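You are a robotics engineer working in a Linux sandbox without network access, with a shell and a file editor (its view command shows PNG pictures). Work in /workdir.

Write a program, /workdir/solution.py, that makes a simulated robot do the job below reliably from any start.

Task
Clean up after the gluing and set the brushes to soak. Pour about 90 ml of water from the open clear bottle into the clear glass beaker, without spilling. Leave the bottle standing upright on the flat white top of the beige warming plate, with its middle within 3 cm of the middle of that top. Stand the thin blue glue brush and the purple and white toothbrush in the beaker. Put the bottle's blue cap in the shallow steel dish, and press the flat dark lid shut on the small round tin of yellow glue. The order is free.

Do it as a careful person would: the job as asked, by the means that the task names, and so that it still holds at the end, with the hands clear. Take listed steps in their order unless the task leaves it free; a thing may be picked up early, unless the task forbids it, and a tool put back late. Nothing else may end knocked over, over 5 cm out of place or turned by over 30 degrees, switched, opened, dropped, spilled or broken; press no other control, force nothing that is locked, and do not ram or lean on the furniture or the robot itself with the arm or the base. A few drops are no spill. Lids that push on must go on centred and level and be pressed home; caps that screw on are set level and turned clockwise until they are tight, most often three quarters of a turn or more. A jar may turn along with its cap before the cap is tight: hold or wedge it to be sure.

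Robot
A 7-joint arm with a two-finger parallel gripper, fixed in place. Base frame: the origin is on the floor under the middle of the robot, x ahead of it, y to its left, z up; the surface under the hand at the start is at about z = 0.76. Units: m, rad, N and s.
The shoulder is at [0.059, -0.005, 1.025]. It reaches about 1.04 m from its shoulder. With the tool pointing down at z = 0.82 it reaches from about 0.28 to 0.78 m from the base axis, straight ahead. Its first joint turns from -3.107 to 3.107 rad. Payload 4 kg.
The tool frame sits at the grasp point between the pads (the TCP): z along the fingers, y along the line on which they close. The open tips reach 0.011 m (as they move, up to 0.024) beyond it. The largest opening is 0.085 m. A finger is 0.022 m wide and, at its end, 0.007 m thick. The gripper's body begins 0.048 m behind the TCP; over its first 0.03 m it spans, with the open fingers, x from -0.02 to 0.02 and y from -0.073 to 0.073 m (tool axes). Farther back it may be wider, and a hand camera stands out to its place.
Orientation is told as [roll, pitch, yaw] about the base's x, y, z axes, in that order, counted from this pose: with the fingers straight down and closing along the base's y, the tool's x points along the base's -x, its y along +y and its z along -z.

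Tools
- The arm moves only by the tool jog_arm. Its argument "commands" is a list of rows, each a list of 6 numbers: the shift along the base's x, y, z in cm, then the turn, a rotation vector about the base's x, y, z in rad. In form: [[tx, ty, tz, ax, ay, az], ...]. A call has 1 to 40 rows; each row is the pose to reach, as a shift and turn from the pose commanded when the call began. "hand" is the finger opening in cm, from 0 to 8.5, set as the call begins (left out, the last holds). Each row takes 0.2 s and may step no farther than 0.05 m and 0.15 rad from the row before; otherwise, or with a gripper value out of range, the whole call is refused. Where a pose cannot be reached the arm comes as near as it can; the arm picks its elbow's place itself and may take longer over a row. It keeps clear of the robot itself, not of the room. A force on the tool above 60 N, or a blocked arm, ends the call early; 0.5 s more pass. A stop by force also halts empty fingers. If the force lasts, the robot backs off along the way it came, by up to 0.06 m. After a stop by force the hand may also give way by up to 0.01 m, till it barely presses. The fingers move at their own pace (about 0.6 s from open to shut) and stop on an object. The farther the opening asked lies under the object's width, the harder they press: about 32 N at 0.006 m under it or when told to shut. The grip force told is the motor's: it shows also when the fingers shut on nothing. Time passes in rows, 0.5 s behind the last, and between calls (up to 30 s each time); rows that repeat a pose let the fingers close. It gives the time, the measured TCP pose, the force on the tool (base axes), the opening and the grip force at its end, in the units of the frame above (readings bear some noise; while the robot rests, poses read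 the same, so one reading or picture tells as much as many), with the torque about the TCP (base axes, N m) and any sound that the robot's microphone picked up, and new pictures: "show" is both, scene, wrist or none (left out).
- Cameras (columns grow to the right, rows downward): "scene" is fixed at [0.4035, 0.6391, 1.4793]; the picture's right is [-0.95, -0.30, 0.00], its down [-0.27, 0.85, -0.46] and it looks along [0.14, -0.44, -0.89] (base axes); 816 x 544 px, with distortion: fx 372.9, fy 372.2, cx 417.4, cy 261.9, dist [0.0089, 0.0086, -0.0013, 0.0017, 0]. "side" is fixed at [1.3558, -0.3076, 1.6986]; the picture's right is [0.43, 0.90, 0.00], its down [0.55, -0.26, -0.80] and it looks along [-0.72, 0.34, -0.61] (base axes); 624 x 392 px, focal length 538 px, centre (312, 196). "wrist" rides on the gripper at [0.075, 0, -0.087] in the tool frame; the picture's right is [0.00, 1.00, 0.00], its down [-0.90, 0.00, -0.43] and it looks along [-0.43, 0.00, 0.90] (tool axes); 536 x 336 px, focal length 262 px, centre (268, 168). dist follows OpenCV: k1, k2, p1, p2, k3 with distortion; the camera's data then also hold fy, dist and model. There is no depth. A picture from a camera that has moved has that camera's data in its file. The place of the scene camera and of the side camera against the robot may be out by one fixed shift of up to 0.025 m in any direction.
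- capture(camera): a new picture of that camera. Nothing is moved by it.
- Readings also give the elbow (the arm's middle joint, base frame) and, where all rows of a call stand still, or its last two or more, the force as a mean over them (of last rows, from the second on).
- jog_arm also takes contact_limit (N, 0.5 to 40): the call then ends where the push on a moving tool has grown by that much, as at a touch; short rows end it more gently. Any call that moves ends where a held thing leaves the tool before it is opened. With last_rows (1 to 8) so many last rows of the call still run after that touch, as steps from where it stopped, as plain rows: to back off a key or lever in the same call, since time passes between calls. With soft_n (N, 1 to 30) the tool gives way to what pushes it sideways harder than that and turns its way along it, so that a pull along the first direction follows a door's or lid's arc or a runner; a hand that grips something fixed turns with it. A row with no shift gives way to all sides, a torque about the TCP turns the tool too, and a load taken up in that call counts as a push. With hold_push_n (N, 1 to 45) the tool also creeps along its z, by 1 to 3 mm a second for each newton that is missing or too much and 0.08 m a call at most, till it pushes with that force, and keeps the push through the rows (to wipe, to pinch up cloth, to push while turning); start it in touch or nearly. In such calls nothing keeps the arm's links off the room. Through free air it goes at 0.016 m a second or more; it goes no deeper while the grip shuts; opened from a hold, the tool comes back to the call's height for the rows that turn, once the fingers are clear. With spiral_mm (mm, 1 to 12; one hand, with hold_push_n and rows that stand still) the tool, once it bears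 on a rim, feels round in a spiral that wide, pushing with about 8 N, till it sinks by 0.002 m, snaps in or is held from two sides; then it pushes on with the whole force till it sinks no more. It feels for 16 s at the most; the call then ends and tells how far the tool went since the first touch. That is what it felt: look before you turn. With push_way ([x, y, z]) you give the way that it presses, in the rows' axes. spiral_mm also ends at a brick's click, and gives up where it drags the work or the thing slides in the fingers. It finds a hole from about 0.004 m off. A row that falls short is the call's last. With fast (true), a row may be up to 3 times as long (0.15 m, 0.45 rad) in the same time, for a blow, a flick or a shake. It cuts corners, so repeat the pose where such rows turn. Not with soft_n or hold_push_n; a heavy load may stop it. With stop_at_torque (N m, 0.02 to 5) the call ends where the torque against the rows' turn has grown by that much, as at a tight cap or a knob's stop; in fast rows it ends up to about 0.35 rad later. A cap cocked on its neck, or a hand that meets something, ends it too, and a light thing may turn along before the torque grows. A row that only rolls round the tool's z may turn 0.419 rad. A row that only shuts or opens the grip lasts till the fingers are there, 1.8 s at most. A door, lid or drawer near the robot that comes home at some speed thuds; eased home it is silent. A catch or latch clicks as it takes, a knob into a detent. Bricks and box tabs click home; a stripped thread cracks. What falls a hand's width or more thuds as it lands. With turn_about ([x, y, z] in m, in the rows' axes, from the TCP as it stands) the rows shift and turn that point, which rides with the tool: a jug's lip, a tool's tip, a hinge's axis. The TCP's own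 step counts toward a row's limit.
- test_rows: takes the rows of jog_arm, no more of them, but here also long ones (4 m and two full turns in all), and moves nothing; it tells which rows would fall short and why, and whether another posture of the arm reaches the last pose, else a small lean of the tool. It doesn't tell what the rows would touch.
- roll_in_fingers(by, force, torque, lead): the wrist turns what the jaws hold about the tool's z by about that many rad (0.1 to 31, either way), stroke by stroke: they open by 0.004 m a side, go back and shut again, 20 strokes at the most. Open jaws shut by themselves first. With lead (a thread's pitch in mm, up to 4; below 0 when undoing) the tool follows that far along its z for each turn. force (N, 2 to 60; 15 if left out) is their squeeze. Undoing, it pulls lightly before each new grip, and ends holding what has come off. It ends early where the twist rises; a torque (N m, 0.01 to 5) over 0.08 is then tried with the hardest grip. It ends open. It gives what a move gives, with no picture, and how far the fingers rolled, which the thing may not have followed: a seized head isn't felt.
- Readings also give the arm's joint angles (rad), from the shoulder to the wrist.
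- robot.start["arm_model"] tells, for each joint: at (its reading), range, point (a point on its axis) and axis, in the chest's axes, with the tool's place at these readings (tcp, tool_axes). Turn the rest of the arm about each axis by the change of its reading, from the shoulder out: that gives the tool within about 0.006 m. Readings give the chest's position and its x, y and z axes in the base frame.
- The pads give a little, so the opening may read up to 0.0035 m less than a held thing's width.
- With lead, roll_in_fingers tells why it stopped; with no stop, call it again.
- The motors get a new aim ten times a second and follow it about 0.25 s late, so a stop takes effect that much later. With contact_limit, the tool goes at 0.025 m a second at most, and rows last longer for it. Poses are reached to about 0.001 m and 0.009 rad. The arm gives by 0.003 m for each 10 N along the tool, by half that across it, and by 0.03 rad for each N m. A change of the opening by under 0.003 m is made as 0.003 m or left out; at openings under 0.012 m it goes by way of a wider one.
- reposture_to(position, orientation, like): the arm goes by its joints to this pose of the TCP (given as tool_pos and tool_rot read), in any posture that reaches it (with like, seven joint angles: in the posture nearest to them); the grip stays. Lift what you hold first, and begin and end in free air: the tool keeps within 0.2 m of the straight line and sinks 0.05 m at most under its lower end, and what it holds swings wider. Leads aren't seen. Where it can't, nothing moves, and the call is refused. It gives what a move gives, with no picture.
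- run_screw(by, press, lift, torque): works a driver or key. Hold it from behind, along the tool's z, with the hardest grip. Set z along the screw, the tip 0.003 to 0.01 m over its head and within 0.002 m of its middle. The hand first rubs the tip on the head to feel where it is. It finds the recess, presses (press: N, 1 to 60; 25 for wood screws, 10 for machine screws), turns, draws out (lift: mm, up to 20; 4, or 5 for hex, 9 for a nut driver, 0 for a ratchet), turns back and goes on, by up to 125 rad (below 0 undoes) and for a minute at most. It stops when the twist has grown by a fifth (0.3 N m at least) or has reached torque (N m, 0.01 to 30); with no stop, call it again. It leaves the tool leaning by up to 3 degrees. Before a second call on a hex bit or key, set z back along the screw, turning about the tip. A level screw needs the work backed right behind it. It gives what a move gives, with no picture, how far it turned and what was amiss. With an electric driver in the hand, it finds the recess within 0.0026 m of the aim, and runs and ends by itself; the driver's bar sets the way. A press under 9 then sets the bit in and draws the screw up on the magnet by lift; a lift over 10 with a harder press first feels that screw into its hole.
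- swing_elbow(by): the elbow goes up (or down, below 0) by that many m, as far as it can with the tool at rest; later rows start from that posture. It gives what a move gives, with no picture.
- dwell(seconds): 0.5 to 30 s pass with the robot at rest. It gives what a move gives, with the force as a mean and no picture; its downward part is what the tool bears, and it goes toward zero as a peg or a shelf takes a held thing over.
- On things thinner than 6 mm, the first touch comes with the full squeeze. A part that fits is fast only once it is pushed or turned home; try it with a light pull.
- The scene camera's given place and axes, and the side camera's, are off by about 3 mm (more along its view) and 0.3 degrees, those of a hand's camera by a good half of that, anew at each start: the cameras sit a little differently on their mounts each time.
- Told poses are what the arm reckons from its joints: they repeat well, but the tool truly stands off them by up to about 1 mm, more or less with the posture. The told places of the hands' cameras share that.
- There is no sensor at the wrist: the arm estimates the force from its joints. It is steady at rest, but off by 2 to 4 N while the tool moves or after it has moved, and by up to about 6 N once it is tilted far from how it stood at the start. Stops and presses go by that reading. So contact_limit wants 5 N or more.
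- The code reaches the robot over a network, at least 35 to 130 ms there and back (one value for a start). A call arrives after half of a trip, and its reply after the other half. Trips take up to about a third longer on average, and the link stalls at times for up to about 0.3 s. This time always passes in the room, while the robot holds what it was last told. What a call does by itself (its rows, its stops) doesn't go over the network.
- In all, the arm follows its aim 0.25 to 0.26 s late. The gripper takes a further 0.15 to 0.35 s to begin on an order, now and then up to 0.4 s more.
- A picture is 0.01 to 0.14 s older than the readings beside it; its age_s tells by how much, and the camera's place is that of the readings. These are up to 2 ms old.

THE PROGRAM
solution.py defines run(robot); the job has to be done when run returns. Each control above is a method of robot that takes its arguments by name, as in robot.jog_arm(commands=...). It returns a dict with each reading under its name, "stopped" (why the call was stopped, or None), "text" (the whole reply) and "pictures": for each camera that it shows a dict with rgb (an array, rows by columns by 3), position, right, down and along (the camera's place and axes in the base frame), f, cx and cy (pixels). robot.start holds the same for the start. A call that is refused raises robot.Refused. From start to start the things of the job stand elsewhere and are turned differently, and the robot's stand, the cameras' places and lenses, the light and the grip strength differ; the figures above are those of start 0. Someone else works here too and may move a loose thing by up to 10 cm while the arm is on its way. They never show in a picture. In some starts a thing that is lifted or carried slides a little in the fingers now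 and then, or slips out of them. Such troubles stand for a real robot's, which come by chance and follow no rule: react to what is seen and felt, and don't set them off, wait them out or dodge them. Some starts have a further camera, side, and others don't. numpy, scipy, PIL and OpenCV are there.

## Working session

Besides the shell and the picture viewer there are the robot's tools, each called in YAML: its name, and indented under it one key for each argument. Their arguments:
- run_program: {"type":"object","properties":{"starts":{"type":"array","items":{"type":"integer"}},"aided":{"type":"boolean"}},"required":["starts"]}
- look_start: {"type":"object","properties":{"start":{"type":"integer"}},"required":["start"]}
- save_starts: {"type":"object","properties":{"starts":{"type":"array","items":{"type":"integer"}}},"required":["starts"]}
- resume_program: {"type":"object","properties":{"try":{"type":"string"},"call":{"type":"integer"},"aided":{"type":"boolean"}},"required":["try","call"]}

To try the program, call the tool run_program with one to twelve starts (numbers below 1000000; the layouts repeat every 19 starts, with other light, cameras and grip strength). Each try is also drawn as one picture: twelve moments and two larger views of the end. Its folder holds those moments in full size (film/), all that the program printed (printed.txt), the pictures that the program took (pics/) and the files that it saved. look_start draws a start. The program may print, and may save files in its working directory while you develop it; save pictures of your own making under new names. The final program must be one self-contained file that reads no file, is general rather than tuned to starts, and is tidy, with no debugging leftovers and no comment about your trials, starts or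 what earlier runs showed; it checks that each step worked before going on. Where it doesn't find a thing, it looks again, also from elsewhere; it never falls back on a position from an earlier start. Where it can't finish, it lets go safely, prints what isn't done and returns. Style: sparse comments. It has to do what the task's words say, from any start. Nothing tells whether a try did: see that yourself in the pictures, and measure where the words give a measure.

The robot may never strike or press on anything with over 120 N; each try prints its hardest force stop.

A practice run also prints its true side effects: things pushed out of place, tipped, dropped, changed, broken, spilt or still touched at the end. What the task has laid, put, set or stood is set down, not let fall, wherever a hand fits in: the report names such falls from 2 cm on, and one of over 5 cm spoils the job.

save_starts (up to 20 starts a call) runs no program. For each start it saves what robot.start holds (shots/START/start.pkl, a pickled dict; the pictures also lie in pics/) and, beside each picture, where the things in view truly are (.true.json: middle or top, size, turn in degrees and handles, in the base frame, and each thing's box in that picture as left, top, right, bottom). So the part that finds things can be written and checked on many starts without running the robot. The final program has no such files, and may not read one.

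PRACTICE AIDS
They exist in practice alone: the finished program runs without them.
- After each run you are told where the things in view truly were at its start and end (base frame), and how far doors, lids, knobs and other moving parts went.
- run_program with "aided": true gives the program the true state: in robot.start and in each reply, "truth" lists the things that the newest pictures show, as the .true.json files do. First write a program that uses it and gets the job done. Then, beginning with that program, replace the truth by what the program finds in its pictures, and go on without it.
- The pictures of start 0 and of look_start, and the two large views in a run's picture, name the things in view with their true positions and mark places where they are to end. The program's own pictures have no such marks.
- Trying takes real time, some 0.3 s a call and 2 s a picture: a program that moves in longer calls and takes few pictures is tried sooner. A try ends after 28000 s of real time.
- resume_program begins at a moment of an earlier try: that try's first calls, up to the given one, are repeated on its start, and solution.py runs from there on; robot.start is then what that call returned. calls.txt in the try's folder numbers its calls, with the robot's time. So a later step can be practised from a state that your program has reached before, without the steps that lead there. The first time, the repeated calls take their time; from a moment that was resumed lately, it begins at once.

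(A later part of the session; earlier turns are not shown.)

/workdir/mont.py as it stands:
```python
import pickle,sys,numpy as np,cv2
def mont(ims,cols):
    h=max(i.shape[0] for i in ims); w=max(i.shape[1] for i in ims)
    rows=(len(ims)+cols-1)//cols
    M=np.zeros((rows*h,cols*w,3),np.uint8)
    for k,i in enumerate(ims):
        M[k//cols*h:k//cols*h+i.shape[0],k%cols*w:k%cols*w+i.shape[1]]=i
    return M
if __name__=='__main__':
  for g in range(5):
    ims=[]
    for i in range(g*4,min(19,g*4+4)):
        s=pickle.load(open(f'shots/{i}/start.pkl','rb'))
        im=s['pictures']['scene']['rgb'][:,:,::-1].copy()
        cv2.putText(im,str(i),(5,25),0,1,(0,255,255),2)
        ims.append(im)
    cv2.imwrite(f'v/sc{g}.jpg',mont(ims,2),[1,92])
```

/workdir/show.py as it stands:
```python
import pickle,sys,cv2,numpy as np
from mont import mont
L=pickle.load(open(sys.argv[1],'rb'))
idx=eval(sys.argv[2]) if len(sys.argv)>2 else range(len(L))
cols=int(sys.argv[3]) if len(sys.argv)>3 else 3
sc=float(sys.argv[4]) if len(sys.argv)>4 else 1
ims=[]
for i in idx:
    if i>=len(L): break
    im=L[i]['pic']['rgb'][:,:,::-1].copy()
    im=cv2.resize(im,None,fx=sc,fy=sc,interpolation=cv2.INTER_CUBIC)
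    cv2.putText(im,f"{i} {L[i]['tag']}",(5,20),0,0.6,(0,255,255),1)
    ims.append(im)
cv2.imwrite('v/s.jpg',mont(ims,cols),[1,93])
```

View /workdir/v/s.jpg

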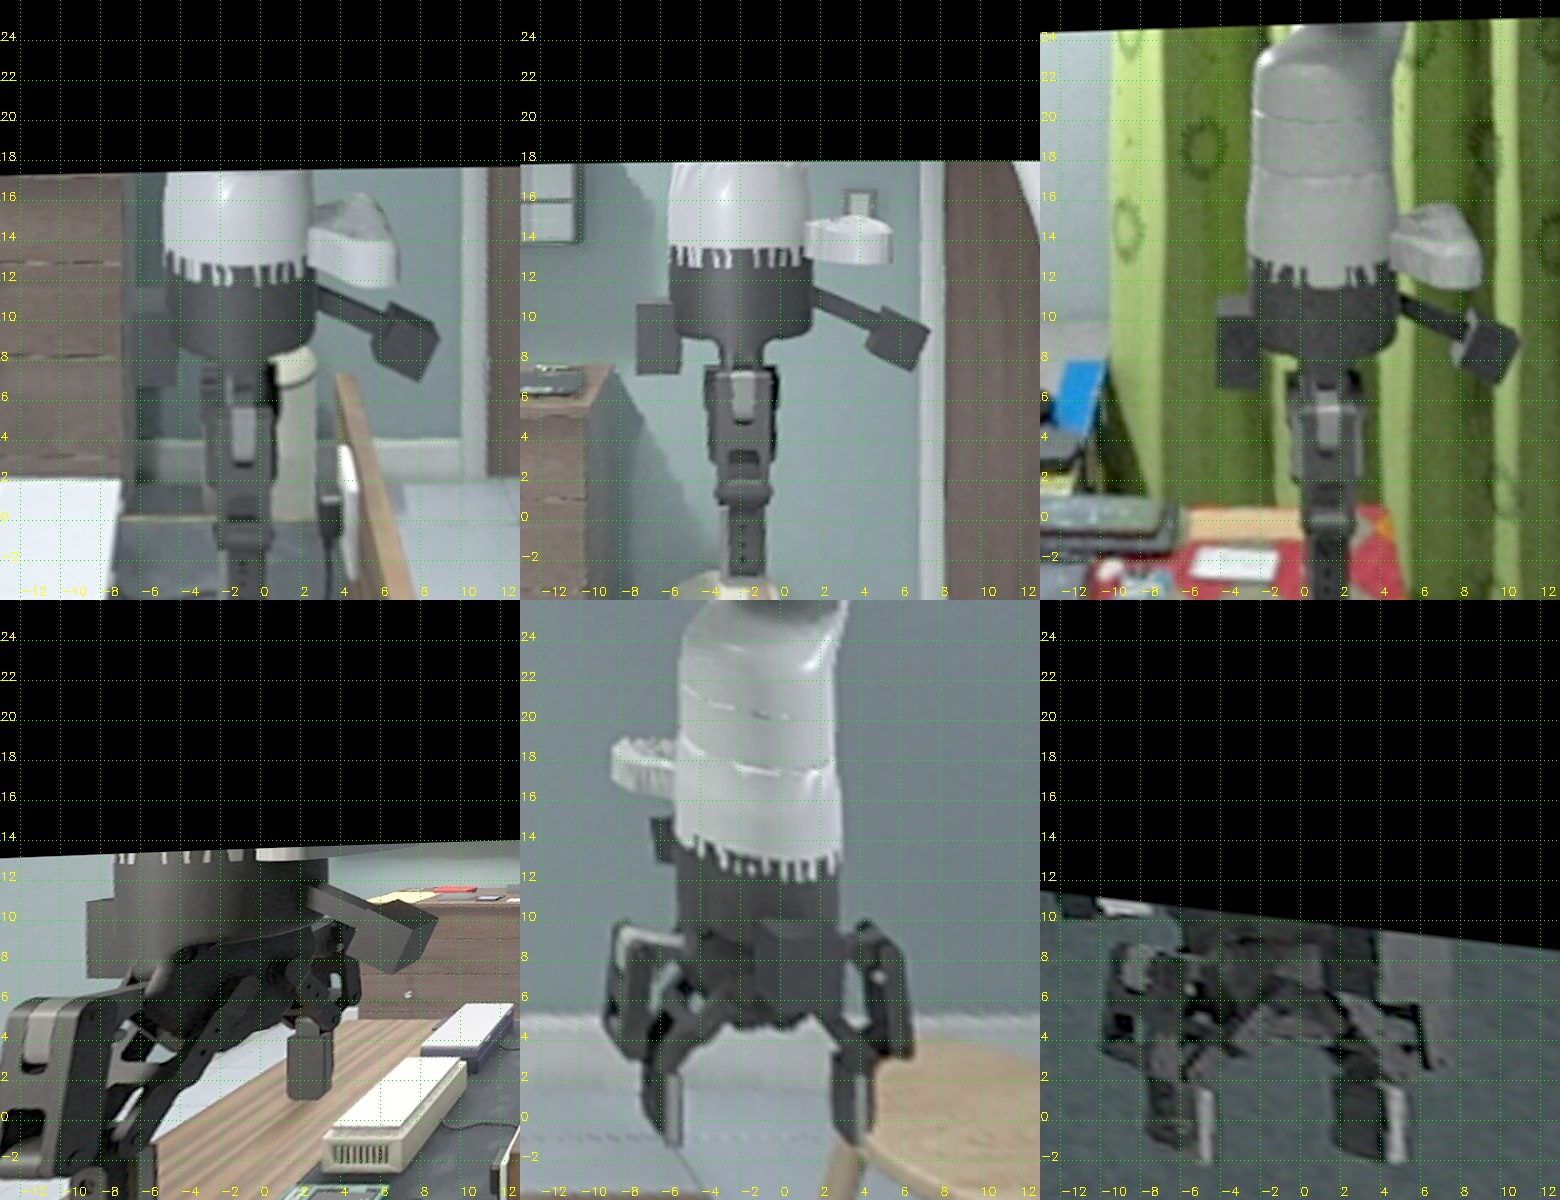

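```bash
cd /workdir
cat > src/a_head.py <<'E'
"""Pour the rinse water, park the bottle, soak the brushes, put the cap away and shut the glue tin."""
import cv2
import numpy as np
from scipy import ndimage, optimize, signal
from scipy.spatial.transform import Rotation

TABLE = 0.76
UP = np.array([0.0, 0.0, 1.0])
TOOL_DOWN = np.diag([-1.0, 1.0, -1.0])
CAMERA_AT = np.array([0.075, 0.0, -0.087])
CAMERA_TILT = 0.4456


class Failed(Exception):
    """A step did not work."""


# ---------------------------------------------------------------- geometry

def turn(vector):
    vector = np.asarray(vector, float)
    return Rotation.from_rotvec(vector.reshape(-1, 3)).as_matrix().reshape(vector.shape[:-1] + (3, 3))


def turn_of(matrix):
    return Rotation.from_matrix(matrix.reshape(-1, 3, 3)).as_rotvec().reshape(matrix.shape[:-1])


def about_z(angle):
    return turn(np.multiply.outer(angle, UP))


def about_y(angle):
    return turn(np.multiply.outer(angle, [0.0, 1.0, 0.0]))


def heading(angle):
    return np.stack([np.cos(angle), np.sin(angle), np.zeros_like(angle, float)], -1)


def bearing(vector):
    return np.arctan2(vector[..., 1], vector[..., 0])


def wrap(angle):
    return (angle + np.pi) % (2 * np.pi) - np.pi


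def norm(vector):
    return np.linalg.norm(vector, axis=-1)


def unit(vector):
    return vector / np.maximum(norm(vector), 1e-12)[..., None]


def apply(matrix, vector):
    return (matrix @ np.asarray(vector, float)[..., None])[..., 0]


def flipped(matrix):
    return np.swapaxes(matrix, -1, -2)


def at_height(xy, height):
    return np.array([xy[0], xy[1], TABLE + height])


def hand_frame(head, lean):
    """Tool axes with the camera on the side of `head` and the fingers leaning that way."""
    return about_z(head) @ about_y(-np.asarray(lean, float)) @ np.diag([1.0, -1.0, -1.0])


def grid(*axes):
    return [a.ravel() for a in np.meshgrid(*axes, indexing="ij")]


def between(a, b, count):
    """Poses on the straight way from a to b, without a itself."""
    spin = turn_of(b[1] @ flipped(a[1]))
    return [(a[0] + (b[0] - a[0]) * s, turn(spin * s) @ a[1]) for s in np.arange(1, count + 1) / count]


def line(a, b, step=0.04, angle=0.12):
    spin = norm(turn_of(b[1] @ flipped(a[1])))
    return between(a, b, max(1, int(np.ceil(max(np.max(norm(b[0] - a[0])) / step, np.max(spin) / angle)))))


def route(poses, step=0.04, angle=0.12):
    return [poses[0]] + [p for a, b in zip(poses, poses[1:]) for p in line(a, b, step, angle)]


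def raised(pose, by):
    return pose[0] + np.multiply.outer(by, UP), pose[1]


def backed(pose, by):
    return pose[0] - by * pose[1][..., 2], pose[1]


def pick_out(poses, index):
    return [(p[index] if p.ndim > 1 else p, r[index] if r.ndim > 2 else r) for p, r in poses]

E
cat > src/b_kin.py <<'E'

# ---------------------------------------------------------------- arm model

class Kinematics:
    """Works on many postures at once."""

    def __init__(self, start):
        model, chest = start["arm_model"], np.array(start["chest position"])
        self.at, self.limits = np.array(model["at"]), np.array(model["range"])
        self.points, self.axes = np.array(model["point"]) + chest, unit(np.array(model["axis"], float))
        self.tcp, self.frame = np.array(model["tcp"]) + chest, np.array(model["tool_axes"]).T
        self.skew = np.array([np.cross(np.eye(3), a) for a in self.axes])
        self.shoulder = np.r_[self.points[0, :2], self.points[1, 2]]
        self.lengths = norm(np.diff([self.shoulder, self.points[3], self.points[5], self.tcp], axis=0))

    def forward(self, q):
        sine, versine = np.sin(q - self.at)[..., None, None], 1 - np.cos(q - self.at)[..., None, None]
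        turns = np.eye(3) + sine * self.skew + versine * (self.skew @ self.skew)
        frame, shift = np.broadcast_to(np.eye(3), (len(q), 3, 3)), np.zeros((len(q), 3))
        points, axes = np.empty((len(q), 7, 3)), np.empty((len(q), 7, 3))
        for j in range(7):
            points[:, j], axes[:, j] = frame @ self.points[j] + shift, frame @ self.axes[j]
            frame = frame @ turns[:, j]
            shift = points[:, j] - frame @ self.points[j]
        return frame @ self.tcp + shift, frame @ self.frame, points, axes

    def track(self, q, pose, rounds=3):
        """Least joint motion to the pose, as the arm's own controller makes it."""
        for n in range(rounds + 1):
            tcp, frame, points, axes = self.forward(q)
            spin = 0.5 * np.cross(flipped(frame), flipped(np.broadcast_to(pose[1], frame.shape))).sum(1)
            error = np.concatenate([pose[0] - tcp, 0.3 * spin], -1)
            if n == rounds:
                return q, norm(error), points
            jacobian = np.concatenate([np.cross(axes, tcp[:, None] - points), 0.3 * axes], -1)
            step = apply(jacobian, np.linalg.solve(flipped(jacobian) @ jacobian + 2e-5 * np.eye(6), error[..., None])[..., 0])
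            q = q + step * np.minimum(1, 0.5 / np.maximum(np.abs(step).max(1), 1e-9))[:, None]

    def posture(self, pose, swivel):
        """Joint angles for the pose with the elbow swung out of the upright plane by `swivel`."""
        upper, fore, hand = self.lengths
        reach = pose[0] - hand * pose[1][..., 2] - self.shoulder
        reach = np.broadcast_to(reach, (len(swivel), 3))
        way, length = unit(reach), np.clip(norm(reach), 0.15, upper + fore - 1e-3)
        along = (upper ** 2 - fore ** 2 + length ** 2) / (2 * length)
        out = apply(turn(way * swivel[:, None]), unit(UP - way * way[:, 2:]))
        elbow = way * along[:, None] + out * np.sqrt(upper ** 2 - along ** 2)[:, None]
        side = np.where(np.cos(bearing(elbow) - bearing(reach)) < 0, -1, 1)
        q1, q2 = bearing(elbow * side[:, None]), side * np.arccos(elbow[:, 2] / upper)
        frame = about_z(q1) @ about_y(q2)
        forearm = apply(flipped(frame), unit(reach - elbow))
        q3, q4 = -bearing(forearm), np.arccos(forearm[:, 2])
        rest = flipped(frame @ about_z(-q3) @ about_y(q4)) @ pose[1] @ about_z(np.pi)
        q5, q6 = -bearing(rest[..., 2]), np.arccos(np.clip(rest[:, 2, 2], -1, 1))
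        q7 = -np.arctan2(rest[:, 2, 1], -rest[:, 2, 0])
        return self.track(np.stack([q1, q2, q3, q4, q5, q6, q7], -1), pose, 4)[0]

    def slack(self, q):
        return np.minimum(q - self.limits[:, 0], self.limits[:, 1] - q).min(-1)


def tip_reach(gap):
    """How far the finger tips stand beyond the TCP."""
    return np.sqrt(0.057 ** 2 - (gap / 2 - 0.005) ** 2) - 0.0325


def hand_balls(gap):
    """Balls (x, y, z, radius in the tool frame) that cover the hand."""
    tip, half = tip_reach(gap), gap / 2
    balls = [(0, 0, z, 0.046) for z in (-0.115, -0.15, -0.19, -0.23, -0.27)]
    balls += [(0, 0, -0.075, 0.028), (0.055, 0, -0.11, 0.018), (0, 0, -0.31, 0.062)]
    for s in (-1, 1):
        balls += [(x, s * (half + 0.004), tip - z, 0.006) for x in (-0.006, 0.006) for z in (0.006, 0.016, 0.027)]
        balls += [(0, s * (half + 0.014), tip - 0.044, 0.018), (0, s * (half / 2 + 0.033), tip / 2 - 0.061, 0.021),
                  (0, s * (half / 4 + 0.043), -0.076, 0.022), (0, s * 0.028, -0.08, 0.028),
                  (0.079, s * 0.011, -0.091, 0.022), (-0.044, s * 0.011, -0.091, 0.023),
                  (0.06, s * 0.031, -0.14, 0.023), (0.06, s * 0.01, -0.14, 0.023)]
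    return np.array(balls)


class Room:
    """What stands on the bench, as upright rounded boxes."""

    def __init__(self):
        self.solids = {}

    def add(self, name, xy, top, radius=0.0, half=(0.0, 0.0), angle=0.0):
        self.solids[name] = (xy[0], xy[1], TABLE + top, radius, half[0], half[1], angle)

    def remove(self, name):
        self.solids.pop(name, None)

    def clearance(self, centres, radii, skip=()):
        least = np.full(centres.shape[:-2], 1.0)
        for name, (x, y, top, radius, a, b, angle) in self.solids.items():
            if name in skip:
                continue
            dx, dy = centres[..., 0] - x, centres[..., 1] - y
            u = np.abs(dx * np.cos(angle) + dy * np.sin(angle)) - a
            v = np.abs(dy * np.cos(angle) - dx * np.sin(angle)) - b
            flat = np.hypot(np.maximum(u, 0), np.maximum(v, 0)) + np.minimum(np.maximum(u, v), 0) - radius
            high = centres[..., 2] - top
            gap = np.hypot(np.maximum(flat, 0), np.maximum(high, 0)) + np.minimum(np.maximum(flat, high), 0)
            least = np.minimum(least, (gap - radii).min(-1))
        return least

    def hand_clearance(self, pose, balls, skip=()):
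        centres = pose[0][..., None, :] + balls[:, :3] @ flipped(pose[1])
        big = balls[:, 3] > 0.01
        floor = (centres[..., big, 2] - balls[big, 3]).min(-1) - TABLE + 0.01
        return np.minimum(self.clearance(centres, balls[:, 3], skip), floor)

    def arm_clearance(self, points):
        s = np.linspace(0, 1, 6)[:, None]
        upper = points[:, 1, None] * (1 - s[2:]) + points[:, 3, None] * s[2:]
        fore = points[:, 3, None] * (1 - s[1:]) + points[:, 5, None] * s[1:]
        centres = np.concatenate([upper, fore], 1)
        return np.minimum(self.clearance(centres, 0.06), centres[..., 2].min(1) - 0.06 - TABLE - 0.1)

E
cat > t3.py <<'E'
exec(open('src/a_head.py').read()+open('src/b_kin.py').read())
import pickle,time
s=pickle.load(open('shots/0/start.pkl','rb'))
k=Kinematics(s); print(k.lengths,k.shoulder)
np.set_printoptions(precision=3,suppress=True,linewidth=200)
for pose in [(np.array([.45,.1,1.1]),hand_frame(0.,0.)),(np.array([.366,.1,.83]),hand_frame(1.57,0.96)),(np.array([.366,.1,.83]),hand_frame(2.9,0.96)),(np.array([.86,.18,.8]),hand_frame(.2,0.45))]:
    q=k.posture(pose,np.array([-.8,-.4,0,.4,.8])); _,e,P=k.track(q,pose,0); print(np.c_[q,e,P[:,3]])
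q=np.repeat(q,100,0); t=time.time(); k.track(q,pose); print(time.time()-t)
E
python3 t3.py
```

```text
[0.4208341  0.31449345 0.30950002] [0.0601 0.     1.0249]
[[ 1.188  0.512  1.551  1.472 -0.514  1.648  0.317  0.     0.15   0.192  1.388]
 [ 1.009  0.298  1.052  1.467 -0.258  1.525  0.035  0.     0.136  0.104  1.425]
 [ 0.248  0.214  0.001  1.442 -0.     1.486 -0.247  0.     0.148  0.017  1.436]
 [-0.456  0.364 -1.029  1.418  0.31   1.531 -0.556  0.     0.186 -0.071  1.42 ]
 [-0.585  0.576 -1.475  1.415  0.575  1.65  -0.82   0.     0.241 -0.133  1.381]]
[[ 0.188  1.048  0.968  2.238 -1.231  1.742 -2.952  0.     0.422  0.061  1.231]
 [-0.082  0.859  0.537  2.229 -1.166  1.374 -3.089  0.     0.379 -0.032  1.297]
 [-0.468  0.796  0.001  2.214 -1.028  1.024  3.005  0.     0.326 -0.14   1.319]
 [-0.845  0.89  -0.524  2.2   -0.737  0.716  2.681  0.     0.271 -0.247  1.292]
 [-1.096  1.097 -0.934  2.191 -0.158  0.535  2.077  0.     0.223 -0.334  1.221]]
[[ 0.532  1.174  0.887  1.477 -0.681  1.9   -2.795  0.     0.4    0.191  1.183]
 [ 0.328  1.042  0.466  1.467 -0.486  1.73  -3.054  0.     0.407  0.112  1.235]
 [ 0.069  1.003  0.001  1.454 -0.254  1.619  2.948  0.     0.414  0.019  1.251]
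 [-0.182  1.068 -0.461  1.442  0.005  1.58   2.65   0.     0.42  -0.072  1.23 ]
 [-0.368  1.216 -0.872  1.433  0.265  1.618  2.353  0.     0.424 -0.148  1.176]]
[[ 0.468  1.259  0.845  0.756 -0.969  0.93   0.35   0.     0.422  0.174  1.149]
 [ 0.355  1.195  0.428  0.745 -0.504  0.817  0.19   0.     0.43   0.131  1.177]
 [ 0.223  1.181 -0.001  0.733  0.016  0.777 -0.032  0.     0.441  0.081  1.185]
 [ 0.099  1.219 -0.428  0.721  0.535  0.821 -0.25   0.     0.453  0.033  1.172]
 [ 0.005  1.299 -0.84   0.712  1.     0.931 -0.401  0.     0.464 -0.006  1.142]]
0.005216121673583984
```

```bash
cd /workdir; cat > src/c_arm.py <<'E'

# ---------------------------------------------------------------- pictures

class View:
    def __init__(self, picture):
        self.rgb = np.ascontiguousarray(picture["rgb"]).astype(np.float32)
        self.position = np.array(picture["position"], float)
        self.axes = np.array([picture["right"], picture["down"], picture["along"]], float)
        self.focal = np.array([picture["f"], picture.get("fy", picture["f"])])
        self.centre = np.array([picture["cx"], picture["cy"]]) - 0.5
        self.dist = picture.get("dist")

    def pixels(self, points):
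        local = (points - self.position) @ self.axes.T
        xy = local[..., :2] / np.maximum(local[..., 2:], 1e-3)
        if self.dist is not None:
            k1, k2, p1, p2, k3 = self.dist
            x, y = np.clip(xy[..., 0], -2, 2), np.clip(xy[..., 1], -2, 2)
            r = x * x + y * y
            gain = 1 + r * (k1 + r * (k2 + r * k3))
            xy = np.stack([x * gain + 2 * p1 * x * y + p2 * (r + 2 * x * x),
                           y * gain + 2 * p2 * x * y + p1 * (r + 2 * y * y)], -1)
        return xy * self.focal + self.centre


# ---------------------------------------------------------------- moving

class Arm:
    def __init__(self, robot):
        self.robot, self.last = robot, robot.start
        self.kin = Kinematics(robot.start)
        self.room = Room()
        self.pose = self.measured()

    def measured(self):
        frame = Rotation.from_euler("xyz", self.last["tool_rot"]).as_matrix() @ TOOL_DOWN
        return np.array(self.last["tool_pos"], float), frame

    @property
    def joints(self):
        return np.array(self.last["joint angles"], float)

    @property
    def gap(self):
        return self.last["finger_gap"]

    def follow(self, poses, **options):
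        """Returns False if the arm stopped or fell short."""
        for i in range(0, len(poses), 40):
            part = poses[i:i + 40]
            rows = [np.r_[100 * (p - self.pose[0]), turn_of(r @ self.pose[1].T)].tolist() for p, r in part]
            self.last = self.robot.jog_arm(commands=rows, **options)
            if self.last["stopped"] or "out of reach" in self.last["text"]:
                self.pose = self.measured()
                return False
            self.pose = part[-1]
        return True

    def go(self, *poses, step=0.04, angle=0.12, **options):
        path = route([self.pose, *poses], step, angle)[1:]
        return self.follow(path + path[-1:], **options)

    def grip(self, gap, rows=5):
        self.follow([self.pose] * rows, hand=100 * float(np.clip(gap, 0, 0.085)))

    def reposture(self, pose, q):
        rot = Rotation.from_matrix(pose[1] @ TOOL_DOWN).as_euler("xyz")
        self.last = self.robot.reposture_to(position=pose[0].tolist(), orientation=rot.tolist(), like=q.tolist())
        self.pose = self.measured()

    def rehearse(self, q, path, balls=None, skip=()):
        """Follows the path in thought. Returns end postures, least joint slack and least clearance."""
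        slack, clear = np.full(len(q), 1.0), np.full(len(q), 1.0)
        for pose in path:
            before = q
            q, error, points = self.kin.track(q, pose, 2)
            lost = (error > 0.002) | (np.abs(q - before).max(1) > 0.6)
            slack = np.minimum(slack, np.where(lost, -1, self.kin.slack(q)))
            clear = np.minimum(clear, self.room.arm_clearance(points))
            if balls is not None:
                clear = np.minimum(clear, self.room.hand_clearance(pose, balls, skip))
        return q, slack, clear

E
cat > exp/dev.py <<'E'
import pickle, time
LOG=[]
def truth(r):
    return {x['name']:x for x in r['truth']}
def snap(a,tag='',cam='wrist',**kw):
    r=a.robot.capture(camera=cam); pic=r['pictures'][cam]
    LOG.append(dict(tag=tag,cam=cam,pic=pic,pose=a.measured(),gap=a.gap,truth=r.get('truth'),**kw))
    return pic
def save(name='log.pkl'): pickle.dump(LOG,open(name,'wb'))
def brief(r):
    return ' | '.join(l for l in r['text'].split('\n') if not l.startswith(('chest','elbow','joint','tool_','stops so')))
def tb(T,n):
    return [x for x in T if x['name']==n][0] if any(x['name']==n for x in T) else None
def true_room(a,T):
    P=T['warming plate'].get('top',T['warming plate'].get('centre'))
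    r=a.room
    r.add('plate',P,0.074,0,(0.07,0.11)); r.add('uv',(P[0],P[1]-0.25),0.06,0,(0.07,0.11))
    r.add('board',(P[0]-0.32,P[1]-0.1),0.17,0,(0.02,0.39))
    for dy in (0.23,0.03,-0.17): r.add(f'plug{dy}',(P[0]-0.279,P[1]+dy),0.126,0,(0.022,0.02))
    r.add('pot',(P[0]+0.058,P[1]+0.318),0.098,0.04); r.add('disp',(P[0]+0.063,P[1]+0.51),0.092,0,(0.029,0.029))
    r.add('charger',(P[0],P[1]+0.2),0.028,0,(0.075,0.048)); r.add('spray',(P[0]+0.27,P[1]-0.2),0.26,0.06)
    for n,k,rad,h in [('rinse bottle','bottle',.035,.136),('lab beaker','beaker',.038,.095),('screw dish','dish',.05,.028),('cap','cap',.024,.026),('tin of ultraviolet glue','tin',.03,.02)]:
        if n in T: r.add(k,T[n]['centre'],h,rad)
E
cat > exp/e3.py <<'E'
def run(robot):
    a=Arm(robot); T=truth(robot.start); true_room(a,T)
    b=np.array(T['rinse bottle']['centre']); k=np.array(T['lab beaker']['centre']); P=np.array(a.room.solids['plate'][:3])
    H,LEAN=0.068,0.96
    head,pour,sw=grid(np.arange(0,6.28,0.26),np.arange(-1.5,1.6,0.3),np.array([-.6,-.3,0,.3,.6])); pour=head+pour
    g=(np.broadcast_to(at_height(b,H),(len(head),3)),hand_frame(head,LEAN))
    def tilted(t,pour=pour):
        R=about_z(pour)@about_y(t)
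        lip=at_height(k,0.095+np.interp(t,[0,0.5,1.05,1.4],[0.16,0.1,0.028,0.018]))-0.01*heading(pour)
        return lip+apply(R,[-0.02,0,H-0.136]),R@hand_frame(0.,LEAN)
    top=raised(backed(g,0.05),0.2)
    q0=a.kin.posture(top,sw); hb=hand_balls(0.085)
    q,s1,c1=a.rehearse(q0,route([top,backed(g,0.05),g,raised(g,0.19)]),hb,('bottle',))
    q,s2,c2=a.rehearse(q,route([raised(g,0.19)]+[tilted(t) for t in np.arange(0,1.85,0.15)]),hb,('bottle',))
    score=np.minimum(np.minimum(s1,s2),0.4)+10*np.minimum(np.minimum(c1,c2),0.03)-0.05*abs(sw)-0.05*abs(pour-head)
    i=np.argmax(score); print(head[i],pour[i],sw[i],s1[i],s2[i],c1[i],c2[i],(np.minimum(s1,s2)>0.1).sum())
    top,g=pick_out([top,g],i)
    a.reposture(top,q0[i]); print(a.go(top,backed(g,0.05)),a.joints); snap(a,'pre')
    print(a.go(g,step=0.015),brief(a.last)); snap(a,'at')
    print(brief(robot.dwell(seconds=2)))
    a.grip(0.0,6); print(brief(a.last)); snap(a,'grip')
    print(a.go(raised(g,0.19),step=0.02),brief(a.last)); snap(a,'lift')
    a.go(tilted(0.,pour[i]),step=0.025,angle=0.08); snap(a,'over')
    for n in range(3):
        a.go(raised(a.pose,0.02)); a.go(raised(a.pose,-0.02),step=0.01); print('weigh',brief(robot.dwell(seconds=3)))
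    a.go(*[tilted(t,pour[i]) for t in np.arange(0.05,1.11,0.05)]); snap(a,'63')
    for d in range(66,98,2):
        a.go(tilted(np.radians(d),pour[i])); print(d,brief(a.last))
        for n in range(3):
            r=robot.dwell(seconds=1); print('   ',brief(r))
        snap(a,str(d)); print('    ',tb(LOG[-1]['truth'],'rinse bottle'),tb(LOG[-1]['truth'],'lab beaker'))
        if d in (80,90): snap(a,str(d),'scene')
    a.go(*[tilted(t,pour[i]) for t in np.arange(1.6,-0.01,-0.1)]); print(brief(a.last)); snap(a,'back')
    for n in range(3):
        a.go(raised(a.pose,0.02)); a.go(raised(a.pose,-0.02),step=0.01); print('weigh',brief(robot.dwell(seconds=3)))
    u=heading(pour[i])
    a.go((a.pose[0]-0.09*u,a.pose[1])); a.go(raised(a.pose,-0.08)); snap(a,'level')
    snap(a,'end','scene')
    save()
E
cat > build.sh <<'E'
#!/bin/bash
cd /workdir; cat "$@" > solution.py; python3 -m py_compile solution.py && echo built
E
chmod +x build.sh; ./build.sh src/a_head.py src/b_kin.py src/c_arm.py exp/dev.py exp/e3.py
```

```text
built
```

run_program:
  starts: [0]
  aided: true

```text
start 0: the program ran to its end; ended at 165 s after 120 calls; force stops 0; side effects: beaker tipped; beaker was pushed out of place; rinse bottle is still touched; picture: runs/004_start0/film.png
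truly, at the start (base frame, m): rinse bottle middle [0.366, 0.1, 0.828], turned -100.0 degrees; lab beaker middle [0.312, 0.324, 0.807], turned 52.0 degrees; warming plate top [0.547, -0.03, 0.834], turned -90.0 degrees; glue brush middle [0.318, 0.451, 0.766], turned 47.0 degrees; toothbrush middle [0.334, 0.576, 0.765], turned -9.0 degrees; cap middle [0.48, 0.52, 0.773], turned -90.0 degrees; screw dish middle [0.435, 0.4, 0.774], turned -90.0 degrees; tin of ultraviolet glue middle [0.768, 0.264, 0.77], turned -113.0 degrees; cell charger plug middle [0.268, 0.2, 0.865], turned 90.0 degrees; warming plate plug middle [0.268, 0.0, 0.865], turned 90.0 degrees; cell charger cord middle [0.353, 0.182, 0.775]; cell charger middle [0.547, 0.17, 0.774], turned 90.0 degrees; cell charger key middle [0.598, 0.203, 0.786], slid to -0.0 (shut 0.0, open 0.002); glue tin lid middle [0.5, 0.29, 0.764], turned -90.0 degrees; tool pot middle [0.605, 0.288, 0.809], turned -90.0 degrees; warming plate key middle [0.614, 0.048, 0.793], slid to -0.0 (shut 0.0, open 0.002)
truly, at the end (base frame, m): rinse bottle middle [0.424, 0.268, 0.864], turned -71.0 degrees; lab beaker middle [0.327, 0.248, 0.794], turned 64.0 degrees; warming plate top [0.547, -0.03, 0.834], turned -90.0 degrees; glue brush middle [0.318, 0.451, 0.766], turned 47.0 degrees; toothbrush middle [0.334, 0.576, 0.765], turned -9.0 degrees; cap middle [0.48, 0.52, 0.773], turned -90.0 degrees; screw dish middle [0.435, 0.4, 0.774], turned -90.0 degrees; tin of ultraviolet glue middle [0.768, 0.264, 0.77], turned -113.0 degrees; glue tin lid middle [0.5, 0.29, 0.764], turned -90.0 degrees; cell charger cord middle [0.353, 0.182, 0.775]; cell charger plug middle [0.268, 0.2, 0.865], turned 90.0 degrees; cell charger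 middle [0.547, 0.17, 0.774], turned 90.0 degrees; tool pot middle [0.605, 0.288, 0.809], turned -90.0 degrees; cell charger key middle [0.598, 0.203, 0.786], slid to -0.0 (shut 0.0, open 0.002); alcohol dish middle [0.61, 0.48, 0.844], slid to -0.0 (shut 0.0, open 0.007); alcohol dispenser middle [0.61, 0.48, 0.797], turned -90.0 degrees
truly, parts that move: cell charger key slides from 0 (shut) to 2 (open) mm: -0 at the start, -0 to -0 on the way, -0 at the end; warming plate key slides from 0 (shut) to 2 (open) mm: -0 at the start, -0 to -0 on the way, -0 at the end; warming plate dial turns from -90 (shut) to 90 (open) degrees: -90 at the start, -90 to -90 on the way, -90 at the end; alcohol dish slides from 0 (shut) to 7 (open) mm: -0 at the start, -0 to -0 on the way, -0 at the end
 'tilt': 79, 'foot_top_z': [0.839, 0.961]} {'name': 'lab beaker', 'centre': [0.34, 0.255, 0.793], 'size': [0.075, 0.071, 0.095], 'yaw': 65.0, 'tilt': 89, 'foot_top_z': [0.744, 0.843]}
94 t: 128.1 | force: [1.0, -0.6, -5.3] | wrist_torque: [-0.03, 0.25, -0.23] | finger_gap: 0.0677 | finger_force: 28.6
    t: 129.8 | force: [1.0, -0.8, -5.2] | mean force: [1.0, -0.81, -5.21] | wrist_torque: [-0.01, 0.24, -0.21] | finger_gap: 0.0677 | finger_force: 28.8
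    t: 131.4 | force: [1.0, -0.7, -5.3] | mean force: [0.96, -0.81, -5.27] | wrist_torque: [-0.02, 0.23, -0.21] | finger_gap: 0.0677 | finger_force: 28.6
    t: 133.0 | force: [0.9, -0.9, -5.2] | mean force: [0.95, -0.79, -5.25] | wrist_torque: [-0.01, 0.23, -0.2] | finger_gap: 0.0677 | finger_force: 28.5
     {'name': 'rinse bottle', 'centre': [0.383, 0.29, 0.902], 'size': [0.07, 0.07, 0.136], 'yaw': -108.0, 'tilt': 82, 'foot_top_z': [0.843, 0.961]} {'name': 'lab beaker', 'centre': [0.34, 0.255, 0.793], 'size': [0.075, 0.071, 0.095], 'yaw': 65.0, 'tilt': 89, 'foot_top_z': [0.744, 0.843]}
96 t: 134.1 | force: [-0.3, -0.6, -4.4] | wrist_torque: [-0.08, 0.12, -0.14] | finger_gap: 0.0677 | finger_force: 28.7
    t: 135.8 | force: [-0.6, -0.4, -4.3] | mean force: [-0.59, -0.41, -4.26] | wrist_torque: [-0.08, 0.1, -0.12] | finger_gap: 0.0677 | finger_force: 28.3
    t: 137.4 | force: [-0.5, -0.4, -4.3] | mean force: [-0.59, -0.42, -4.3] | wrist_torque: [-0.08, 0.12, -0.14] | finger_gap: 0.0677 | finger_force: 28.2
    t: 139.0 | force: [-0.6, -0.3, -4.3] | mean force: [-0.58, -0.39, -4.3] | wrist_torque: [-0.09, 0.11, -0.13] | finger_gap: 0.0677 | finger_force: 28.6
     {'name': 'rinse bottle', 'centre': [0.382, 0.29, 0.904], 'size': [0.07, 0.07, 0.136], 'yaw': -110.0, 'tilt': 84, 'foot_top_z': [0.848, 0.961]} {'name': 'lab beaker', 'centre': [0.34, 0.255, 0.793], 'size': [0.075, 0.071, 0.095], 'yaw': 65.0, 'tilt': 89, 'foot_top_z': [0.744, 0.843]}
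t: 143.3 | force: [0.9, 0.4, -2.6] | wrist_torque: [-0.06, -0.1, 0.24] | finger_gap: 0.0677 | finger_force: 28.8
weigh t: 149.5 | force: [1.6, 0.4, -2.8] | mean force: [1.59, 0.38, -2.86] | wrist_torque: [-0.24, -0.11, 0.49] | finger_gap: 0.0677 | finger_force: 28.9
weigh t: 155.5 | force: [0.8, -0.1, -0.8] | mean force: [0.81, -0.07, -0.84] | wrist_torque: [-0.29, -0.24, 0.39] | finger_gap: 0.0677 | finger_force: 28.5
weigh t: 161.6 | force: [0.2, 0.4, -1.4] | mean force: [0.12, 0.39, -1.43] | wrist_torque: [-0.12, -0.3, 0.26] | finger_gap: 0.0677 | finger_force: 29.2
```

```bash
cd /workdir; grep -v "^    t" runs/004_start0/printed.txt | sed "s/'size': \[[^]]*\],//g; s/'foot_top_z': \[[^]]*\]//g; s/'name'://g" | cut -c1-220 | head -42;  python3 show.py runs/004_start0/log.pkl "[0,1,2,3,4,5,8,11,12,13,14,18]" 3
```

```text
2.08 2.6800000000000006 0.6 0.4404308251533615 0.5798485481297753 0.026282534317886512 0.03414483721140872 132
True [-0.817  1.038 -0.799  1.74  -0.079  1.194  2.232]
True t: 8.2 | force: [1.3, 0.1, 0.6] | wrist_torque: [-0.26, 0.26, 0.19] | finger_gap: 0.0851 | finger_force: 0.1
t: 11.0 | force: [1.4, -0.2, -0.6] | mean force: [1.38, -0.18, -0.63] | wrist_torque: [-0.13, 0.35, 0.16] | finger_gap: 0.0851 | finger_force: 0.1
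t: 13.4 | force: [1.5, 0.2, -0.6] | mean force: [1.33, -0.09, -0.6] | wrist_torque: [-0.06, 0.37, 0.15] | finger_gap: 0.0684 | finger_force: 31.5
True t: 16.3 | force: [1.2, 0.6, -3.5] | wrist_torque: [-0.13, 0.01, 0.0] | finger_gap: 0.0684 | finger_force: 31.7
weigh t: 25.4 | force: [0.7, -0.2, -2.0] | mean force: [0.78, -0.15, -2.01] | wrist_torque: [-0.11, -0.11, 0.2] | finger_gap: 0.0677 | finger_force: 29.4
weigh t: 31.4 | force: [0.9, 0.3, -1.4] | mean force: [0.94, 0.24, -1.37] | wrist_torque: [-0.18, -0.34, 0.27] | finger_gap: 0.0677 | finger_force: 29.0
weigh t: 37.5 | force: [1.1, 0.2, -2.2] | mean force: [1.12, 0.22, -2.23] | wrist_torque: [-0.08, -0.08, 0.48] | finger_gap: 0.0677 | finger_force: 29.1
66 t: 43.9 | force: [0.4, -0.3, -4.8] | wrist_torque: [0.04, 0.14, -0.11] | finger_gap: 0.0677 | finger_force: 28.4
     { 'rinse bottle', 'centre': [0.387, 0.286, 0.873],  'yaw': -85.0, 'tilt': 54, } { 'lab beaker', 'centre': [0.332, 0.31, 0.813],  'yaw': 59.0, 'tilt': 55, }
68 t: 49.9 | force: [-0.7, -0.5, -3.8] | wrist_torque: [0.16, -0.05, -0.03] | finger_gap: 0.0677 | finger_force: 28.5
     { 'rinse bottle', 'centre': [0.388, 0.287, 0.876],  'yaw': -86.0, 'tilt': 56, } { 'lab beaker', 'centre': [0.333, 0.31, 0.813],  'yaw': 59.0, 'tilt': 56, }
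70 t: 55.9 | force: [0.9, 1.4, -3.1] | wrist_torque: [-0.16, 0.31, -0.21] | finger_gap: 0.0677 | finger_force: 28.7
     { 'rinse bottle', 'centre': [0.388, 0.287, 0.877],  'yaw': -87.0, 'tilt': 57, } { 'lab beaker', 'centre': [0.334, 0.31, 0.812],  'yaw': 58.0, 'tilt': 57, }
72 t: 61.9 | force: [0.7, 0.0, -4.2] | wrist_torque: [-0.01, 0.15, -0.18] | finger_gap: 0.0677 | finger_force: 28.7
     { 'rinse bottle', 'centre': [0.388, 0.287, 0.879],  'yaw': -89.0, 'tilt': 59, } { 'lab beaker', 'centre': [0.334, 0.309, 0.812],  'yaw': 59.0, 'tilt': 58, }
74 t: 67.8 | force: [0.1, -0.3, -4.2] | wrist_torque: [0.1, -0.17, -0.1] | finger_gap: 0.0677 | finger_force: 28.4
     { 'rinse bottle', 'centre': [0.388, 0.287, 0.88],  'yaw': -90.0, 'tilt': 61, } { 'lab beaker', 'centre': [0.334, 0.309, 0.812],  'yaw': 59.0, 'tilt': 58, }
76 t: 73.8 | force: [-0.4, -0.5, -5.3] | wrist_torque: [0.09, -0.12, -0.03] | finger_gap: 0.0677 | finger_force: 28.2
     { 'rinse bottle', 'centre': [0.388, 0.287, 0.882],  'yaw': -92.0, 'tilt': 64, } { 'lab beaker', 'centre': [0.335, 0.309, 0.812],  'yaw': 59.0, 'tilt': 59, }
78 t: 79.8 | force: [0.2, -0.1, -4.9] | wrist_torque: [-0.04, -0.01, -0.21] | finger_gap: 0.0677 | finger_force: 29.0
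     { 'rinse bottle', 'centre': [0.387, 0.287, 0.883],  'yaw': -93.0, 'tilt': 66, } { 'lab beaker', 'centre': [0.335, 0.309, 0.812],  'yaw': 59.0, 'tilt': 59, }
80 t: 85.8 | force: [-0.4, -0.3, -4.6] | wrist_torque: [-0.05, -0.08, -0.21] | finger_gap: 0.0677 | finger_force: 28.3
     { 'rinse bottle', 'centre': [0.388, 0.287, 0.885],  'yaw': -95.0, 'tilt': 67, } { 'lab beaker', 'centre': [0.336, 0.309, 0.811],  'yaw': 59.0, 'tilt': 60, }
82 t: 92.0 | force: [0.6, 0.7, -4.2] | wrist_torque: [-0.06, 0.04, -0.16] | finger_gap: 0.0677 | finger_force: 28.9
     { 'rinse bottle', 'centre': [0.387, 0.287, 0.887],  'yaw': -97.0, 'tilt': 69, } { 'lab beaker', 'centre': [0.336, 0.309, 0.811],  'yaw': 60.0, 'tilt': 61, }
84 t: 98.0 | force: [-0.2, 0.6, -4.5] | wrist_torque: [-0.03, 0.05, -0.17] | finger_gap: 0.0677 | finger_force: 28.5
     { 'rinse bottle', 'centre': [0.386, 0.287, 0.89],  'yaw': -98.0, 'tilt': 71, } { 'lab beaker', 'centre': [0.34, 0.256, 0.793],  'yaw': 65.0, 'tilt': 89, }
86 t: 104.0 | force: [-0.4, 1.2, -4.9] | wrist_torque: [-0.12, 0.11, -0.23] | finger_gap: 0.0677 | finger_force: 28.4
     { 'rinse bottle', 'centre': [0.385, 0.288, 0.892],  'yaw': -100.0, 'tilt': 73, } { 'lab beaker', 'centre': [0.34, 0.255, 0.793],  'yaw': 65.0, 'tilt': 89, }
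88 t: 110.1 | force: [-0.6, 0.5, -4.9] | wrist_torque: [0.05, 0.09, -0.06] | finger_gap: 0.0677 | finger_force: 28.0
     { 'rinse bottle', 'centre': [0.385, 0.288, 0.895],  'yaw': -102.0, 'tilt': 75, } { 'lab beaker', 'centre': [0.34, 0.255, 0.793],  'yaw': 65.0, 'tilt': 89, }
90 t: 116.1 | force: [0.3, 0.6, -4.3] | wrist_torque: [-0.07, 0.02, -0.32] | finger_gap: 0.0677 | finger_force: 28.9
     { 'rinse bottle', 'centre': [0.384, 0.288, 0.898],  'yaw': -104.0, 'tilt': 77, } { 'lab beaker', 'centre': [0.34, 0.255, 0.793],  'yaw': 65.0, 'tilt': 89, }
92 t: 122.1 | force: [-0.5, -0.5, -5.0] | wrist_torque: [0.14, -0.14, -0.16] | finger_gap: 0.0677 | finger_force: 28.2
     { 'rinse bottle', 'centre': [0.383, 0.289, 0.9],  'yaw': -106.0, 'tilt': 79, } { 'lab beaker', 'centre': [0.34, 0.255, 0.793],  'yaw': 65.0, 'tilt': 89, }
94 t: 128.1 | force: [1.0, -0.6, -5.3] | wrist_torque: [-0.03, 0.25, -0.23] | finger_gap: 0.0677 | finger_force: 28.6
     { 'rinse bottle', 'centre': [0.383, 0.29, 0.902],  'yaw': -108.0, 'tilt': 82, } { 'lab beaker', 'centre': [0.34, 0.255, 0.793],  'yaw': 65.0, 'tilt': 89, }
96 t: 134.1 | force: [-0.3, -0.6, -4.4] | wrist_torque: [-0.08, 0.12, -0.14] | finger_gap: 0.0677 | finger_force: 28.7
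     { 'rinse bottle', 'centre': [0.382, 0.29, 0.904],  'yaw': -110.0, 'tilt': 84, } { 'lab beaker', 'centre': [0.34, 0.255, 0.793],  'yaw': 65.0, 'tilt': 89, }
t: 143.3 | force: [0.9, 0.4, -2.6] | wrist_torque: [-0.06, -0.1, 0.24] | finger_gap: 0.0677 | finger_force: 28.8
```

View /workdir/runs/004_start0/film.png

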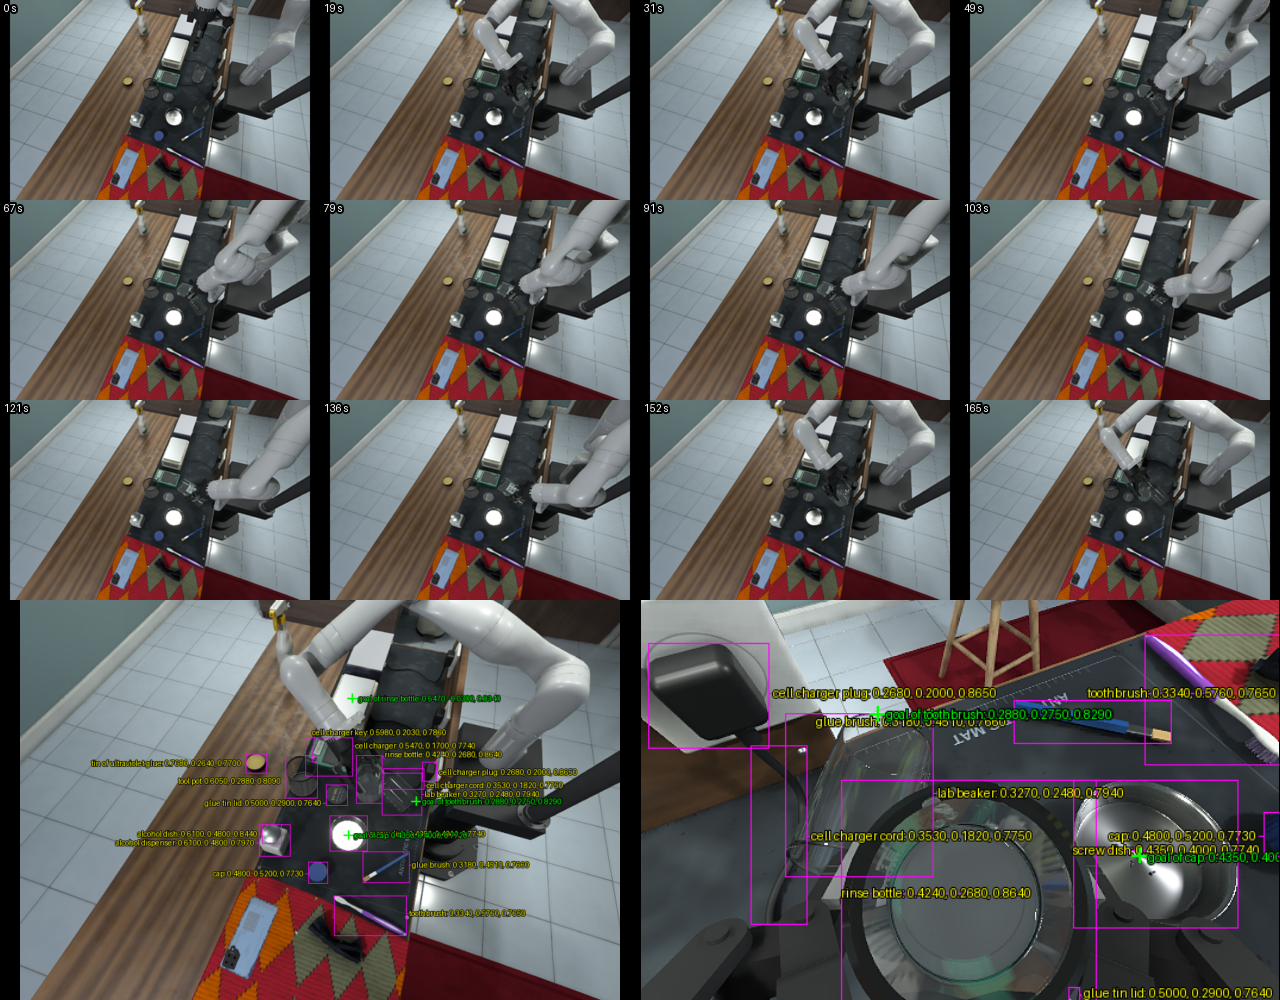

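```bash
cd /workdir; python3 - <<'E'
import pickle,numpy as np
L=pickle.load(open('runs/004_start0/log.pkl','rb'))
for l in L[:8]+L[-3:]:
    T={x['name']:x for x in l['truth']}
    print(l['tag'],l['pose'][0],l['gap'],[(T[n]['centre'],T[n]['tilt'],T[n]['yaw']) for n in ('rinse bottle','lab beaker') if n in T])
E
```

```text
pre [0.3857 0.0645 0.8556] 0.0851 [([0.366, 0.1, 0.828], 0, -100.0), ([0.312, 0.324, 0.807], 0, 52.0)]
at [0.3659 0.0995 0.8276] 0.0851 [([0.366, 0.1, 0.828], 0, -100.0), ([0.312, 0.324, 0.807], 0, 52.0)]
grip [0.3661 0.0994 0.8276] 0.0684 [([0.366, 0.1, 0.828], 0, -101.0), ([0.312, 0.324, 0.807], 0, 52.0)]
lift [0.3658 0.0996 1.0181] 0.0684 [([0.366, 0.1, 1.019], 0, -101.0), ([0.312, 0.324, 0.807], 0, 52.0)]
over [0.3386 0.3107 0.9464] 0.0677 [([0.339, 0.311, 0.946], 1, -70.0), ([0.312, 0.324, 0.807], 0, 52.0)]
63 [0.3835 0.2885 0.8682] 0.0677 [([0.387, 0.287, 0.871], 50, -83.0), ([0.332, 0.311, 0.813], 55, 59.0)]
66 [0.3838 0.2878 0.8702] 0.0677 [([0.387, 0.286, 0.873], 54, -85.0), ([0.332, 0.31, 0.813], 55, 59.0)]
68 [0.3839 0.2883 0.8722] 0.0677 [([0.388, 0.287, 0.876], 56, -86.0), ([0.333, 0.31, 0.813], 56, 59.0)]
back [0.3386 0.3106 0.9471] 0.0677 [([0.343, 0.309, 0.945], 12, -71.0), ([0.334, 0.255, 0.793], 89, 63.0)]
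level [0.4193 0.27   0.8663] 0.0677 [([0.424, 0.268, 0.864], 12, -71.0), ([0.327, 0.248, 0.794], 88, 64.0)]
end [0.4193 0.27   0.8663] 0.0677 [([0.424, 0.268, 0.864], 12, -71.0), ([0.327, 0.248, 0.794], 88, 64.0)]
```

View /workdir/v/s.jpg

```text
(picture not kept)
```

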